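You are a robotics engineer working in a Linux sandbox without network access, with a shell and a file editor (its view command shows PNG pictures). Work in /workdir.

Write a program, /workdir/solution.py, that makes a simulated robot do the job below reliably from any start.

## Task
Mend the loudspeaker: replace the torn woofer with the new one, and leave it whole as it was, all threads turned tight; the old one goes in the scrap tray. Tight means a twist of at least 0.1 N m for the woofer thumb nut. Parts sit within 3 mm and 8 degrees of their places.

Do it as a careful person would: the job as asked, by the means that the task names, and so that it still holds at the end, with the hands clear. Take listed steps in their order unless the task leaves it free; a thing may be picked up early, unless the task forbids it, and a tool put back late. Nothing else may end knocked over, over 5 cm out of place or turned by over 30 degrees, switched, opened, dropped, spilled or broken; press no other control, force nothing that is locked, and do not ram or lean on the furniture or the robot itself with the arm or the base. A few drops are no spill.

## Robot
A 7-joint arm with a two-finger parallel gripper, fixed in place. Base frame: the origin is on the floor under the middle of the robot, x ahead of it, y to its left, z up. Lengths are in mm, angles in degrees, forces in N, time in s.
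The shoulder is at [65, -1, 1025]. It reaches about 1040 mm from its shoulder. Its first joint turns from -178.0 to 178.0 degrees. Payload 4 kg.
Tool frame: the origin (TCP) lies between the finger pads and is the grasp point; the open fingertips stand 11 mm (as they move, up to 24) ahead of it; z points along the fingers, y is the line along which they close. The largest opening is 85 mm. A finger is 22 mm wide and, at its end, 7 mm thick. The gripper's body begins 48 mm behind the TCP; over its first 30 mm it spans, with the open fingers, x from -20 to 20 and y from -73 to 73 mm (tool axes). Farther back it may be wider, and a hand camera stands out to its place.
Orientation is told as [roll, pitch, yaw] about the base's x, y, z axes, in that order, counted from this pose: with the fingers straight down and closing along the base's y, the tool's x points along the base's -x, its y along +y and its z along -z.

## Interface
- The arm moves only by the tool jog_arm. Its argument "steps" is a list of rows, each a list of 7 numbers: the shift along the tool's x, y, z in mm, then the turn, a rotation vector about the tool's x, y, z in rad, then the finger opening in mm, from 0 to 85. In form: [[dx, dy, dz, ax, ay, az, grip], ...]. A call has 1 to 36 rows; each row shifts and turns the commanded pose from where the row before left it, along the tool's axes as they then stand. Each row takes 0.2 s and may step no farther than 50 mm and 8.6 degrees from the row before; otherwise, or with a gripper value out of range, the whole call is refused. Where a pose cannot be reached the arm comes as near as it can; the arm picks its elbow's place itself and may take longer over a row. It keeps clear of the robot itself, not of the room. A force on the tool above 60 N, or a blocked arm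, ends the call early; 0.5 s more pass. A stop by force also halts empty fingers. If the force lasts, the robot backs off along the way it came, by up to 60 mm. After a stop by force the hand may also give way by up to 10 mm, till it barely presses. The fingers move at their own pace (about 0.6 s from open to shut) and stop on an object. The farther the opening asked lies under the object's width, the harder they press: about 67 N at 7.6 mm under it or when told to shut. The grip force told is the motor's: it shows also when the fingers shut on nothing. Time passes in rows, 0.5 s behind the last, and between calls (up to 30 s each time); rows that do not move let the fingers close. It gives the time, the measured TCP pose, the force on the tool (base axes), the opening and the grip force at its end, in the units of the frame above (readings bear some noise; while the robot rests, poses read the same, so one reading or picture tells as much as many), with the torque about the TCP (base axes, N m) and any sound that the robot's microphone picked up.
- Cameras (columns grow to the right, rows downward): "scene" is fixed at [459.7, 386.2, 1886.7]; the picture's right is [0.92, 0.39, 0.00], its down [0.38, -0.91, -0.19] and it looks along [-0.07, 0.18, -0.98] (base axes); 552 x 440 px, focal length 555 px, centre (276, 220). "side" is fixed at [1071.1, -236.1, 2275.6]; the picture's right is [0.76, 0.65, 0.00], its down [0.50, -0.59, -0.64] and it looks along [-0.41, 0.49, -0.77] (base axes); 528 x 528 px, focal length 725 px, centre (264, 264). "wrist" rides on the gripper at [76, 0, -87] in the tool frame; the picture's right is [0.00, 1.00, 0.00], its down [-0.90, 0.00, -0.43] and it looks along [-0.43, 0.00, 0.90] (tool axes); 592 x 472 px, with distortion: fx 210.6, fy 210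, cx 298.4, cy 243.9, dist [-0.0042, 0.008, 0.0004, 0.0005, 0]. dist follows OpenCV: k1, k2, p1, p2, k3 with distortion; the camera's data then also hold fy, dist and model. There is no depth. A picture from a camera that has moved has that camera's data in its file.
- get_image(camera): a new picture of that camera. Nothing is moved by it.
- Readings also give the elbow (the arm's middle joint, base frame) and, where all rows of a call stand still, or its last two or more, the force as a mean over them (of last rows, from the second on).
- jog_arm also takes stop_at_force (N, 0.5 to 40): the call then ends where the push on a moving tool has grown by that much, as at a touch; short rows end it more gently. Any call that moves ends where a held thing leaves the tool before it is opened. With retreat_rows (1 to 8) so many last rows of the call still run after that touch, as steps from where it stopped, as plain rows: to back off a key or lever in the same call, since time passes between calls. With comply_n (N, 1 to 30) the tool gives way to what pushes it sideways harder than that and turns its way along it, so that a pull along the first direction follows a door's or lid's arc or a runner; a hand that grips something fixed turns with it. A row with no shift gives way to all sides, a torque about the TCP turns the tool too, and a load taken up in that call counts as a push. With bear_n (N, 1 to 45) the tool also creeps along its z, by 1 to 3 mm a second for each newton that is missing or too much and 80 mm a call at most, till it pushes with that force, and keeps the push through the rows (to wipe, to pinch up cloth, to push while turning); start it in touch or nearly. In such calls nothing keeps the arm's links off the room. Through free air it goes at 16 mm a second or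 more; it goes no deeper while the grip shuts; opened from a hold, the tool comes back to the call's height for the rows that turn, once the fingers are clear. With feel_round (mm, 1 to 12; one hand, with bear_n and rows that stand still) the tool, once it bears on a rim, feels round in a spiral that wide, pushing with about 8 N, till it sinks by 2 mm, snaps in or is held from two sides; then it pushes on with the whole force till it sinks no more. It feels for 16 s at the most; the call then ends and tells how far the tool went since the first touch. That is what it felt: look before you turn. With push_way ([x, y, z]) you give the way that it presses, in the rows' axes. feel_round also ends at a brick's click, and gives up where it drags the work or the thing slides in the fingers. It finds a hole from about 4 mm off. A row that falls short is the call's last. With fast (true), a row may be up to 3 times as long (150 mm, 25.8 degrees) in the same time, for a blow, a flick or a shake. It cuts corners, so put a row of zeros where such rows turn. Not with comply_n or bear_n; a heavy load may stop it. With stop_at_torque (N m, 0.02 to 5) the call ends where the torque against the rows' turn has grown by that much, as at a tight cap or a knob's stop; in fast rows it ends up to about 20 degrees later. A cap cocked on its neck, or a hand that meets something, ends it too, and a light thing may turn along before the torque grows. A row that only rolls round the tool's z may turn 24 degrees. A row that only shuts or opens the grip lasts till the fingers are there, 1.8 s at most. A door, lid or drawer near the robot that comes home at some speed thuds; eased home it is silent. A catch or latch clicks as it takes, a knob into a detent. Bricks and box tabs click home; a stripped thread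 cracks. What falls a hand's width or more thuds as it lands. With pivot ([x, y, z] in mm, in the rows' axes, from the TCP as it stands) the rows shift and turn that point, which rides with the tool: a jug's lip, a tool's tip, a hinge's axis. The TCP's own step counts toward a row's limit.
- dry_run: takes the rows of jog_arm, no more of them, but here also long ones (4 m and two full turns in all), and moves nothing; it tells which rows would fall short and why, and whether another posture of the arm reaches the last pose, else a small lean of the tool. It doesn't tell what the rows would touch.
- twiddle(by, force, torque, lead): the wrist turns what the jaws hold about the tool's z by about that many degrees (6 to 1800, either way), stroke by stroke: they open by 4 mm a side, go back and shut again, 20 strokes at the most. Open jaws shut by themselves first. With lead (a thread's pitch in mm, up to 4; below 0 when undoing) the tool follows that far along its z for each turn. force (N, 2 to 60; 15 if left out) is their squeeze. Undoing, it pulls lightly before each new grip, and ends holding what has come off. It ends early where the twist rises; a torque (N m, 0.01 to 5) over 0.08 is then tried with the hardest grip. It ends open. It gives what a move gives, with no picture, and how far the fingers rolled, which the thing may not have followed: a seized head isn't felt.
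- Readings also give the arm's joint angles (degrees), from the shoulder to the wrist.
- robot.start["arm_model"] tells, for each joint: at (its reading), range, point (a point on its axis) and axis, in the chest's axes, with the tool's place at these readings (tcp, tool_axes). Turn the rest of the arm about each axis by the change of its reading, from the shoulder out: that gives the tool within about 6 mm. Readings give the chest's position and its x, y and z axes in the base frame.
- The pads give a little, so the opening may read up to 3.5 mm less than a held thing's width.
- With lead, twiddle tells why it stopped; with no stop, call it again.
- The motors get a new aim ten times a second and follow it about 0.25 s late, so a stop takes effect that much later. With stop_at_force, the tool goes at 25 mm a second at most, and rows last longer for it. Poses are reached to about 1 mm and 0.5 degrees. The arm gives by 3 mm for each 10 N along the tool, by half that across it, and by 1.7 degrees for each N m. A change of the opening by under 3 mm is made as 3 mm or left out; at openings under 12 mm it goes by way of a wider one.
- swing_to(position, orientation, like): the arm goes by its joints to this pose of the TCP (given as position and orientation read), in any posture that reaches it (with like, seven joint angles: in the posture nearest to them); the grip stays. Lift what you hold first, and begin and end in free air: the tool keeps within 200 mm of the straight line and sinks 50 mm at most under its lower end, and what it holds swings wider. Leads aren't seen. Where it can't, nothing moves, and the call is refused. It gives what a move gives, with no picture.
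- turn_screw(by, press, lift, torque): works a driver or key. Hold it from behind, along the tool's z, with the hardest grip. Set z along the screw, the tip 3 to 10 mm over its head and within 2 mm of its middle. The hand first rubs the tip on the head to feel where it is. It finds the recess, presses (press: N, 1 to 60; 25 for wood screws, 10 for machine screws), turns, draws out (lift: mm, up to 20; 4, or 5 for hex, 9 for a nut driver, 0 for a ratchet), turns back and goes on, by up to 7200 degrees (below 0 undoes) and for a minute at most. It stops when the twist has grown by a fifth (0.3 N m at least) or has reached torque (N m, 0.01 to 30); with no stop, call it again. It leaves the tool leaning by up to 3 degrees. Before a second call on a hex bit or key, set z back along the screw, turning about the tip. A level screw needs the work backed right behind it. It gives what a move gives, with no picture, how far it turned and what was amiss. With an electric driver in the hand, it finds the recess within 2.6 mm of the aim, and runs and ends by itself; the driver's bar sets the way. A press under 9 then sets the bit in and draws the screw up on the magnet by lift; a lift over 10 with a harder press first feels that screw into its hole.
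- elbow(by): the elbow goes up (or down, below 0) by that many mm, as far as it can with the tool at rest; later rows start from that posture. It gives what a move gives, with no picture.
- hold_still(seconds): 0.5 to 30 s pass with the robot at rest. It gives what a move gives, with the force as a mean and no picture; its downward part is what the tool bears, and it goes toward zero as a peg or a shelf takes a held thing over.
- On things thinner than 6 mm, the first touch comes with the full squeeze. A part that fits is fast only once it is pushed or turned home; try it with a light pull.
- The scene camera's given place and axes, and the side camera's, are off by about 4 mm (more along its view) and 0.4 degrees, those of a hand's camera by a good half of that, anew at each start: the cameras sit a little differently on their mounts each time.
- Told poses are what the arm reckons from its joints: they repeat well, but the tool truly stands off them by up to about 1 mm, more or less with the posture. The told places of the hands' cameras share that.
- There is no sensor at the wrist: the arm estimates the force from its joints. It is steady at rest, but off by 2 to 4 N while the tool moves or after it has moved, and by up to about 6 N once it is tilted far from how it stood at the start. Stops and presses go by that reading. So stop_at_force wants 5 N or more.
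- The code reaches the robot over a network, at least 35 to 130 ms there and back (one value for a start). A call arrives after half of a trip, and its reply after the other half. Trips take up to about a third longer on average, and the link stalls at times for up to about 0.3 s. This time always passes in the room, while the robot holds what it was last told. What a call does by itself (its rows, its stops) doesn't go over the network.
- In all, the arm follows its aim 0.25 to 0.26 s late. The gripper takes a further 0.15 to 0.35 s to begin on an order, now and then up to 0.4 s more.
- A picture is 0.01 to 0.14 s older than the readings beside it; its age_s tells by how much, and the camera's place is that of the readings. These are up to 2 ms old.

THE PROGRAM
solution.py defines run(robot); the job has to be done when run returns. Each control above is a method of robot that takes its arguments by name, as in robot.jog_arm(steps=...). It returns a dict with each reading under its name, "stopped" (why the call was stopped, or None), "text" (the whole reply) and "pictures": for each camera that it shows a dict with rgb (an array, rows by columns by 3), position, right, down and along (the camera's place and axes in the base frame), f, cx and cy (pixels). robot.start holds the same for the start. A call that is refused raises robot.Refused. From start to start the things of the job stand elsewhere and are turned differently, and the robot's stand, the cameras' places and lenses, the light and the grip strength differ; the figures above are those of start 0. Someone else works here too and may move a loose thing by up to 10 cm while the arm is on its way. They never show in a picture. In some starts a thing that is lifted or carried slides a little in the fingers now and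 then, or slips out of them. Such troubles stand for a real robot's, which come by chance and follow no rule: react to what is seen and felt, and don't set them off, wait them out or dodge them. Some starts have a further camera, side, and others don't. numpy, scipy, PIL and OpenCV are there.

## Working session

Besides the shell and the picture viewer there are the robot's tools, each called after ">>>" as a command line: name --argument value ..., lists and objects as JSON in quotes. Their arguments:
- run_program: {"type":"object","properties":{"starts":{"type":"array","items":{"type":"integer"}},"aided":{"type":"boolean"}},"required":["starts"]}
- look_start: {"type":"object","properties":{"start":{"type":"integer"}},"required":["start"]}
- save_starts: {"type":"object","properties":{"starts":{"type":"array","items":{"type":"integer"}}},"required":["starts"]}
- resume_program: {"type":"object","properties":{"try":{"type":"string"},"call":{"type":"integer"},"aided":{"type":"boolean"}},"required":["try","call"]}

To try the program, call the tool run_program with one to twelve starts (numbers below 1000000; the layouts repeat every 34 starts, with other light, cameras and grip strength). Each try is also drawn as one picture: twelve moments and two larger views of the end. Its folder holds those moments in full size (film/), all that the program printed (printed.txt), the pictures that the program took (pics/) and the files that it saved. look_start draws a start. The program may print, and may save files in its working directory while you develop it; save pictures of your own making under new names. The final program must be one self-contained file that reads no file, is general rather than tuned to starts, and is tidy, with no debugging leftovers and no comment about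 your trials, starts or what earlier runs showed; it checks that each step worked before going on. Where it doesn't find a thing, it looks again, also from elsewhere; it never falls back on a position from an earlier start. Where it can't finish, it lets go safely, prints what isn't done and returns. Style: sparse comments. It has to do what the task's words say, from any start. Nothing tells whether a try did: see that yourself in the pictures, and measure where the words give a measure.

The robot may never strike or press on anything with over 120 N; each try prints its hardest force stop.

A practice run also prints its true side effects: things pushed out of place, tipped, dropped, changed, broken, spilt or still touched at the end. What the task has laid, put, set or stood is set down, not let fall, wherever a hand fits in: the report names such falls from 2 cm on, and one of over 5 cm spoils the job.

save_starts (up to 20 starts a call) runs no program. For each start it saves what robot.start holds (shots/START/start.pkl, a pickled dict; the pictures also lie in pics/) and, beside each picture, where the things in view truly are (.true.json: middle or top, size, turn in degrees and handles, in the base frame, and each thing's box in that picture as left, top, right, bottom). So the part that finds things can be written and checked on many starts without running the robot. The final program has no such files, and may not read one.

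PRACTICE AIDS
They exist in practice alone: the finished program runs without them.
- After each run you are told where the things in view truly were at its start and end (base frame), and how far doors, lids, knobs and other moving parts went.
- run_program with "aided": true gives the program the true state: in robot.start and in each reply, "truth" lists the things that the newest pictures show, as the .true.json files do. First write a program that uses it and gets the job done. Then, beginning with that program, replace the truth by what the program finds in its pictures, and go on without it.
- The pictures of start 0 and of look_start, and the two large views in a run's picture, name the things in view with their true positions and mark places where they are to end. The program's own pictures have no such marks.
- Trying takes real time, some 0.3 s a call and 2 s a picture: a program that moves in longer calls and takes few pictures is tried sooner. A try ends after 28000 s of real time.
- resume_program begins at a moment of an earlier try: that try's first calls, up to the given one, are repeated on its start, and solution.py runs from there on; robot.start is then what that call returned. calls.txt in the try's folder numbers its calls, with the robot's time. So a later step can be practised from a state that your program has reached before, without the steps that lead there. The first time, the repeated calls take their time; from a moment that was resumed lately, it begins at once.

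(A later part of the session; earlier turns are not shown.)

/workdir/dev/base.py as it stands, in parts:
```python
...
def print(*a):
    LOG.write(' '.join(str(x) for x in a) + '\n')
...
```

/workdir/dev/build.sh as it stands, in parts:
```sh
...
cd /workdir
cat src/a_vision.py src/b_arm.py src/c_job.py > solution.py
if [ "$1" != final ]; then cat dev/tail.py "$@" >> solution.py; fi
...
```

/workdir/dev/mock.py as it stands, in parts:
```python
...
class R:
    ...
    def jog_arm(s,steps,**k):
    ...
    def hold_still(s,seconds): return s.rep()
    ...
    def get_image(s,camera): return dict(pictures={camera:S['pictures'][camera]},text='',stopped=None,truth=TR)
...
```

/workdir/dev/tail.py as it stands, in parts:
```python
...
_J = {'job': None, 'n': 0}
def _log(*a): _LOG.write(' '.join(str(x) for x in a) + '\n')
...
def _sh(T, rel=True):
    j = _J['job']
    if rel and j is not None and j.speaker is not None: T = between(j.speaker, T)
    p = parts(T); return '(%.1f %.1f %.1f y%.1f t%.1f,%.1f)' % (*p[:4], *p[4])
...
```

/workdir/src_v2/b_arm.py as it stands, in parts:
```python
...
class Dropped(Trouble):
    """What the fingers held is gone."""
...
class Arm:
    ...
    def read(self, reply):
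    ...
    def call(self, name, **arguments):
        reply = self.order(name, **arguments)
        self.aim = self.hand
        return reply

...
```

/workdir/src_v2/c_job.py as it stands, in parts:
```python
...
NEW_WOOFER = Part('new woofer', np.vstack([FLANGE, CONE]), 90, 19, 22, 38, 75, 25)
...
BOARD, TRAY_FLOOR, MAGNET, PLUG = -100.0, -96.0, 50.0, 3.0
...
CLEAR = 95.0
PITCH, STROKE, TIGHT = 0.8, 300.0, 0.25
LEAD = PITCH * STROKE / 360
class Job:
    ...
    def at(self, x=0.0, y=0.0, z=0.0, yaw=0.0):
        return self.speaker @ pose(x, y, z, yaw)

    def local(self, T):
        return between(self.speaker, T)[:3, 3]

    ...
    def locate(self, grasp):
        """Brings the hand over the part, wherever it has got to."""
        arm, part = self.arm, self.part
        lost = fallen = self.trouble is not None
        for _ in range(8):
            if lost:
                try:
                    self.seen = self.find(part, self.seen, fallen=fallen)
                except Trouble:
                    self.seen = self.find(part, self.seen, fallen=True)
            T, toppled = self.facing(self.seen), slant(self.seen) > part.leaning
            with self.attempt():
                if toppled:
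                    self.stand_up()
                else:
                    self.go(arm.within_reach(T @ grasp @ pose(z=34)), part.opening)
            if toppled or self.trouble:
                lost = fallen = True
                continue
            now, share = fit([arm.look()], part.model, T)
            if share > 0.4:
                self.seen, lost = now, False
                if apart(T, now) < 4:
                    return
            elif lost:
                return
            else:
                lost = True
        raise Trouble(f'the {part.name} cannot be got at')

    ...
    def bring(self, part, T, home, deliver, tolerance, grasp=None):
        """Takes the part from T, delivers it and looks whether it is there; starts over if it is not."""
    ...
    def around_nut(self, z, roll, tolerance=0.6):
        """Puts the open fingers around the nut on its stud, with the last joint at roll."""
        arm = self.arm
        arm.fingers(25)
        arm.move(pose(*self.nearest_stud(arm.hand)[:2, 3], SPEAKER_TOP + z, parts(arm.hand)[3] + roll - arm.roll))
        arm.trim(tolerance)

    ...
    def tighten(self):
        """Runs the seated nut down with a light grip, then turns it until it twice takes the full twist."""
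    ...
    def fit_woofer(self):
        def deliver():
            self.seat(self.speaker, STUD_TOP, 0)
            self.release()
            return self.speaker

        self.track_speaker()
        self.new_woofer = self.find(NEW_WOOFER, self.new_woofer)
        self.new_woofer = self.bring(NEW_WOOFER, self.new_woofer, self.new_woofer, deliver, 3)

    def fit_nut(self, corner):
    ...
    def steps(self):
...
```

>>> resume_program --try "016_start3" --call 361 --aided true

```text
start 3: the program ran to its end; ended at 1029 s after 99 calls; force stops 0; side effects: none; picture: runs/017_start3/film.png
truly, at the start (base frame, mm): new woofer middle [90.0, 561.0, 790.0], turned 9.0 degrees; woofer thumb nut middle [223.0, 433.0, 872.0], turned 0.0 degrees; woofer thumb nut middle [223.0, 537.0, 872.0], turned 0.0 degrees; woofer thumb nut middle [327.0, 433.0, 872.0], turned 0.0 degrees; woofer thumb nut middle [327.0, 537.0, 872.0], turned 0.0 degrees; speaker guard middle [275.0, 485.0, 878.0], turned 0.0 degrees; torn woofer middle [275.0, 485.0, 840.0], turned 0.0 degrees; scrap tray top [580.0, 500.0, 763.0], turned 0.0 degrees; loudspeaker middle [315.0, 485.0, 816.0], turned 0.0 degrees; repair board middle [290.0, 465.0, 754.0], turned 0.0 degrees
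truly, at the end (base frame, mm): new woofer middle [276.0, 484.0, 840.0], turned 0.0 degrees; woofer thumb nut middle [223.0, 432.0, 872.0], turned 170.0 degrees; woofer thumb nut middle [196.0, 527.0, 869.0], turned 10.0 degrees; woofer thumb nut middle [354.0, 443.0, 869.0], turned 97.0 degrees; woofer thumb nut middle [354.0, 526.0, 869.0], turned 22.0 degrees; speaker guard middle [-115.0, 432.0, 774.0], turned 0.0 degrees; torn woofer middle [578.0, 502.0, 794.0], turned 0.0 degrees; scrap tray top [580.0, 500.0, 763.0], turned 0.0 degrees; loudspeaker middle [315.0, 484.0, 816.0], turned 0.0 degrees; repair board middle [290.0, 465.0, 754.0], turned 0.0 degrees; pencil middle [75.0, 690.0, 753.0], turned 0.0 degrees; pencil middle [51.0, 690.0, 753.0], turned 0.0 degrees; pencil middle [27.0, 690.0, 753.0], turned 0.0 degrees; pencil middle [3.0, 690.0, 753.0], turned 0.0 degrees; scrap tray middle [580.0, 500.0, 771.0], turned 0.0 degrees; label cassette middle [-70.0, 670.0, 774.0], turned 0.0 degrees
truly, parts that move: heavy stapler lever turns from 0 (shut) to 32 (open) degrees: -0 at the start, -0 to -0 on the way, -0 at the end; label printer print key slides from 0 (shut) to 3 (open) mm: -0 at the start, -0 to -0 on the way, -0 at the end; postal scale tare key slides from 0 (shut) to 3 (open) mm: -0 at the start, -0 to -0 on the way, -0 at the end; postal scale power key slides from 0 (shut) to 3 (open) mm: -0 at the start, -0 to -0 on the way, -0 at the end; hole punch lever turns from 0 (shut) to 34 (open) degrees: -0 at the start, -0 to -0 on the way, -0 at the end; adding machine seven key slides from 0 (shut) to 3 (open) mm: -0 at the start, -0 to -0 on the way, -0 at the end; adding machine eight key slides from 0 (shut) to 3 (open) mm: -0 at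 the start, -0 to -0 on the way, -0 at the end; adding machine nine key slides from 0 (shut) to 3 (open) mm: -0 at the start, -0 to -0 on the way, -0 at the end
['stopped', 'text', 'time_s', 'position', 'orientation', 'force', 'mean force', 'ft_torque', 'finger_gap', 'finger_force', 'joint angles', 'elbow', 'chest position', 'chest axes', 'fingers rolled', 'strokes', 'truth', 'arm_model']
({'centre': [223.0, 432.0, 872.0], 'yaw': 178.0}, ['name', 'centre', 'size', 'yaw', 'tilt', 'foot_top_z'])
0 yaw 174.00 Tz 0.000 {'centre': [223.0, 432.0, 872.0], 'yaw': 178.0}
1 yaw 173.30 Tz -0.012 {'centre': [223.0, 432.0, 872.0], 'yaw': 177.0}
2 yaw 172.50 Tz 0.000 {'centre': [223.0, 432.0, 872.0], 'yaw': 177.0}
3 yaw 171.40 Tz -0.017 {'centre': [223.0, 432.0, 872.0], 'yaw': 176.0}
4 yaw 170.50 Tz 0.050 {'centre': [223.0, 432.0, 872.0], 'yaw': 175.0}
5 yaw 169.40 Tz -0.017 {'centre': [223.0, 432.0, 872.0], 'yaw': 175.0}
6 yaw 168.50 Tz -0.070 {'centre': [223.0, 432.0, 872.0], 'yaw': 174.0}
7 yaw 167.40 Tz -0.038 {'centre': [223.0, 432.0, 872.0], 'yaw': 173.0}
8 yaw 166.50 Tz -0.085 {'centre': [223.0, 432.0, 872.0], 'yaw': 173.0}
9 yaw 165.40 Tz -0.100 {'centre': [223.0, 432.0, 872.0], 'yaw': 172.0}
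10 yaw 164.30 Tz -0.068 {'centre': [223.0, 433.0, 872.0], 'yaw': 172.0}
11 yaw 163.50 Tz -0.033 {'centre': [223.0, 433.0, 872.0], 'yaw': 172.0}
12 yaw 162.20 Tz 0.003 {'centre': [223.0, 433.0, 872.0], 'yaw': 171.0}
13 yaw 161.50 Tz -0.012 {'centre': [223.0, 432.0, 872.0], 'yaw': 171.0}
14 yaw 160.30 Tz 0.022 {'centre': [223.0, 432.0, 872.0], 'yaw': 171.0}
15 yaw 159.50 Tz 0.108 {'centre': [223.0, 432.0, 872.0], 'yaw': 171.0}
```

```bash
cd /workdir && cat > solution.py <<'EOF'
import numpy as np
def run(robot):
    p = np.array(robot.start['position'])
    def nut():
        r = robot.get_image(camera='wrist')
        t = min((t for t in r['truth'] if 'nut' in t['name']), key=lambda t: np.linalg.norm(np.array(t['centre']) - p))
        return t['yaw']
    out = []
    robot.jog_arm(steps=[[0, 0, 0, 0, 0, 0, 0]])
    for i, a in enumerate([0] + [4] * 22 + [-4] * 14):
        r = robot.jog_arm(steps=[[0, 0, 0, 0, 0, np.radians(a), 0]] + [[0, 0, 0, 0, 0, 0, 0]] * 3)
        T = np.mean([robot.hold_still(seconds=0.5)['ft_torque'][2] for _ in range(6)])
        out.append('%.0f/%.0f/%.2f/%.1f' % (r['orientation'][2], nut(), T, r['finger_gap']) + ('!' + r['text'][-60:] if 'heard' in r['text'] else ''))
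        if abs(T) > 0.7: break
    print('hand/nut/Tz/gap', ' '.join(out))
    robot.jog_arm(steps=[[0, 0, 0, 0, 0, 0, 26]])
EOF
```

```text
(no output)
```

>>> resume_program --try "016_start3" --call 361 --aided true

```text
start 3: the program ran to its end; ended at 1226 s after 298 calls; force stops 0; side effects: none; picture: runs/018_start3/film.png
truly, at the start (base frame, mm): new woofer middle [90.0, 561.0, 790.0], turned 9.0 degrees; woofer thumb nut middle [223.0, 433.0, 872.0], turned 0.0 degrees; woofer thumb nut middle [223.0, 537.0, 872.0], turned 0.0 degrees; woofer thumb nut middle [327.0, 433.0, 872.0], turned 0.0 degrees; woofer thumb nut middle [327.0, 537.0, 872.0], turned 0.0 degrees; speaker guard middle [275.0, 485.0, 878.0], turned 0.0 degrees; torn woofer middle [275.0, 485.0, 840.0], turned 0.0 degrees; scrap tray top [580.0, 500.0, 763.0], turned 0.0 degrees; loudspeaker middle [315.0, 485.0, 816.0], turned 0.0 degrees; repair board middle [290.0, 465.0, 754.0], turned 0.0 degrees
truly, at the end (base frame, mm): new woofer middle [276.0, 485.0, 840.0], turned 0.0 degrees; woofer thumb nut middle [223.0, 432.0, 872.0], turned -147.0 degrees; woofer thumb nut middle [196.0, 527.0, 869.0], turned 10.0 degrees; woofer thumb nut middle [354.0, 443.0, 869.0], turned 97.0 degrees; woofer thumb nut middle [354.0, 526.0, 869.0], turned 22.0 degrees; speaker guard middle [-115.0, 432.0, 774.0], turned 0.0 degrees; torn woofer middle [578.0, 502.0, 794.0], turned 0.0 degrees; scrap tray top [580.0, 500.0, 763.0], turned 0.0 degrees; loudspeaker middle [315.0, 484.0, 816.0], turned 0.0 degrees; repair board middle [290.0, 465.0, 754.0], turned 0.0 degrees; pencil middle [75.0, 690.0, 753.0], turned 0.0 degrees; pencil middle [51.0,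 690.0, 753.0], turned 0.0 degrees; pencil middle [27.0, 690.0, 753.0], turned 0.0 degrees; pencil middle [3.0, 690.0, 753.0], turned 0.0 degrees; scrap tray middle [580.0, 500.0, 771.0], turned 0.0 degrees; label cassette middle [-70.0, 670.0, 774.0], turned 0.0 degrees
hand/nut/Tz/gap 174/178/0.15/17.1 170/177/0.22/17.5 166/177/0.09/17.5 162/177/0.04/17.8 158/176/0.09/17.8 154/176/0.05/17.8 150/177/-0.06/17.5 146/177/0.05/17.5 142/177/0.13/17.1 138/177/0.19/17.1 134/176/0.22/17.5 130/176/0.13/17.5 126/176/0.15/17.8 122/175/0.09/17.8 118/175/0.08/17.8 114/176/0.06/17.5 110/176/-0.12/17.5 106/177/0.01/17.1 102/176/0.09/17.1 98/175/0.27/17.5 95/175/0.12/17.5 90/175/0.15/17.8 86/174/0.03/17.8 90/175/0.05/17.8 94/174/0.13/17.5 98/174/0.29/17.5 102/174/0.13/17.1 106/175/0.01/17.1 110/177/-0.09/17.5 114/-178/-0.10/17.5 118/-174/0.02/17.1 122/-169/0.07/17.1 126/-165/-0.00/17.1 130/-161/-0.09/17.1 134/-156/-0.01/17.1 138/-152/0.16/17.1 142/-148/0.07/17.1
```

```bash
cd /workdir; for s in 3 4 6 11 14 15 17 18 26 28 29 30; do echo -n "$s: "; grep -oE "gap (7|8)\.[0-9] [0-9.]+" runs/016_start$s/log.txt | head -2 | tail -1 | tr '\n' ' '; grep 'twi ' runs/016_start$s/log.txt | grep -oE "rolled: [0-9]+|rose" | tr '\n' ' ' | sed 's/rolled: //g; s/ rose/!/g'; echo; done; sed -i 's/\[4\] \* 22 + \[-4\] \* 14/[4] * 14 + [-4] * 14/' solution.py
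```

```text
3: gap 8.0 40.2 52! 90 2! 63! 72! 2! 258! 2! 19! 2! 
4: gap 8.2 47.6 8! 2! 69! 2! 218! 1! 2! 0! 
6: gap 7.5 68.5 2! 1! 113! 1! 249! 1! 1! 2! 
11: gap 7.9 42.8 16! 2! 69! 2! 193! 2! 2! 2! 
14: gap 7.8 46.0 2! 1! 139! 2! 290! 31! 17! 2! 
15: gap 8.2 53.1 17! 2! 162! 29! 289! 2! 52! 2! 
17: gap 8.1 38.6 18! 2! 509! 1! 228! 2! 30! 90 68! 59! 
18: gap 8.1 59.6 11! 2! 161! 1! 269! 22! 59! 2! 
26: gap 7.9 68.5 11! 2! 156! 2! 263! 1! 41! 21! 
28: gap 7.6 76.4 30! 21! 151! 1! 274! 2! 2! 2! 
29: gap 8.0 59.8 2! 2! 95! 2! 213! 12! 2! 0! 
30: gap 7.6 42.6 11! 1! 171! 0! 193! 2! 2! 2! 
```

>>> resume_program --try "016_start3" --call 415 --aided true

```text
start 3: the program ran to its end; ended at 1336 s after 234 calls; force stops 0; side effects: none; picture: runs/019_start3/film.png
truly, at the start (base frame, mm): new woofer middle [90.0, 561.0, 790.0], turned 9.0 degrees; woofer thumb nut middle [223.0, 433.0, 872.0], turned 0.0 degrees; woofer thumb nut middle [223.0, 537.0, 872.0], turned 0.0 degrees; woofer thumb nut middle [327.0, 433.0, 872.0], turned 0.0 degrees; woofer thumb nut middle [327.0, 537.0, 872.0], turned 0.0 degrees; speaker guard middle [275.0, 485.0, 878.0], turned 0.0 degrees; torn woofer middle [275.0, 485.0, 840.0], turned 0.0 degrees; scrap tray top [580.0, 500.0, 763.0], turned 0.0 degrees; loudspeaker middle [315.0, 485.0, 816.0], turned 0.0 degrees; repair board middle [290.0, 465.0, 754.0], turned 0.0 degrees
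truly, at the end (base frame, mm): new woofer middle [276.0, 485.0, 840.0], turned 0.0 degrees; woofer thumb nut middle [223.0, 433.0, 872.0], turned 178.0 degrees; woofer thumb nut middle [196.0, 527.0, 869.0], turned 10.0 degrees; woofer thumb nut middle [354.0, 443.0, 869.0], turned 98.0 degrees; woofer thumb nut middle [327.0, 536.0, 872.0], turned -117.0 degrees; speaker guard middle [-115.0, 432.0, 774.0], turned 0.0 degrees; torn woofer middle [578.0, 502.0, 794.0], turned 0.0 degrees; scrap tray top [580.0, 500.0, 763.0], turned 0.0 degrees; loudspeaker middle [315.0, 484.0, 816.0], turned 0.0 degrees; repair board middle [290.0, 465.0, 754.0], turned 0.0 degrees; scrap tray middle [580.0, 500.0, 771.0], turned 0.0 degrees; pencil middle [75.0, 690.0, 753.0], turned 0.0 degrees; speaker leaflet middle [625.0, 678.0, 893.0], turned 0.0 degrees; pencil middle [51.0, 690.0, 753.0], turned 0.0 degrees; pencil middle [27.0, 690.0, 753.0], turned 0.0 degrees; heavy stapler lever middle [215.0, 887.0, 954.0], turned to -0.0 degrees (shut 0.0, open 32.0)
truly, parts that move: heavy stapler lever turns from 0 (shut) to 32 (open) degrees: -0 at the start, -0 to -0 on the way, -0 at the end; hole punch lever turns from 0 (shut) to 34 (open) degrees: -0 at the start, -0 to -0 on the way, -0 at the end
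hand/nut/Tz/gap 173/-149/0.00/17.1 169/-150/0.21/17.5 165/-150/0.09/17.5 161/-150/0.10/17.8 157/-151/0.04/17.8 153/-151/0.06/17.8 149/-150/-0.03/17.8 144/-150/-0.02/17.5 141/-150/0.01/17.1 137/-150/0.13/17.1 133/-151/0.22/17.5 129/-151/0.10/17.5 125/-152/0.28/17.8 121/-152/0.11/17.8 117/-152/0.10/17.8 121/-152/0.16/17.8 125/-151/0.23/17.8 129/-152/0.10/17.5 133/-152/0.21/17.1 137/-151/0.03/17.1 141/-150/-0.02/17.1 144/-147/-0.03/17.1 149/-142/0.06/17.1 153/-138/-0.08/17.1 157/-134/0.03/17.1 161/-130/-0.10/17.1 165/-125/0.03/17.1 169/-121/0.02/17.1 173/-117/0.08/17.1
```

```bash
cd /workdir
python3 - <<'EOF'
def sub(path, a, b):
    s = open(path).read(); assert s.count(a) == 1, (path, a, s.count(a)); open(path, 'w').write(s.replace(a, b))
B, C = 'src/b_arm.py', 'src/c_job.py'
sub(C, '''        for _ in range(8):
            if not held:
                self.around_nut(38, 0)
            reply = arm.call('twiddle', by=90 if held else 720, lead=PITCH, torque=TIGHT)
''', '''        for torque in np.linspace(*TIGHT, 9).tolist():
            if not held:
                self.around_nut(38, 0)
            reply = arm.call('twiddle', by=90 if held else 720, lead=PITCH, torque=torque)
''')
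sub(C, "PITCH, STROKE, TIGHT = 0.8, 300.0, 0.25", "PITCH, STROKE, TIGHT = 0.8, 300.0, (0.25, 0.17)")
sub(C, '''        self.new_woofer = self.bring(NEW_WOOFER, self.new_woofer, self.new_woofer, deliver, 3)
''', '''        self.new_woofer = self.bring(NEW_WOOFER, self.new_woofer, self.at(-210, 0, BOARD + MAGNET), deliver, 3)
''')
EOF
cat > dev/inj.py <<'EOF'


# experiment: slips injected after a random carried distance
_rng = np.random.default_rng(int(np.random.SeedSequence().entropy % 1000000))
_ARM = {'left': None, 'plan': {}}
_jog0 = Arm.jog
def _jog(self, rows, **options):
    if self.holding and _ARM['left'] is not None and not options.get('fast'):
        c = np.cumsum([np.linalg.norm(r[:3]) for r in rows])
        if c[-1] > _ARM['left']:
            j = _J['job']; k = int(np.searchsorted(c, _ARM['left'])); _ARM['left'] = None
            rows = [list(r) for r in rows[:k + 2]]; opening = j.part.opening + 12
            for r in rows[max(k - 1, 0):]: r[6] = opening
            self.holding = None; self.grip = opening
            _jog0(self, rows, **options); self.aim = self.hand
            _log('INJECT', j.part.name, _sh(self.hand @ j.held))
            raise Dropped('injected')
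        _ARM['left'] -= c[-1]
    return _jog0(self, rows, **options)
Arm.jog = _jog
_take0 = Job.take
def _take(self, grasp):
    plan = _ARM['plan'].get(self.part.name)
    _ARM['left'] = _rng.uniform(*plan.pop(0)) if plan else None
    return _take0(self, grasp)
Job.take = _take
EOF
cat > dev/x4.py <<'EOF'
def _run0(robot):
    job = Job(robot)
    _ARM['plan'] = {'old woofer': [(30, 430)], 'new woofer': [(60, 380), (100, 340)]}
    for name, step in job.steps()[:8]:
        try: step()
        except Trouble as e:
            print('FAILED', name, e)
            if name != 'scrapping the old woofer' or job.arm.holding or job.local(job.seen)[0] < 200: return
    print('done')
EOF
dev/build.sh dev/inj.py dev/x4.py && python3 dev/mock.py; grep INJECT /tmp/mock/log.txt
```

```text
1117 solution.py
done
INJECT old woofer (290.0 -0.0 75.0 y-0.0 t-0.0,0.0)
INJECT new woofer (-165.0 -0.0 75.0 y0.0 t0.0,-0.0)
INJECT new woofer (-82.5 0.0 75.0 y-22.5 t-0.0,-0.0)
```

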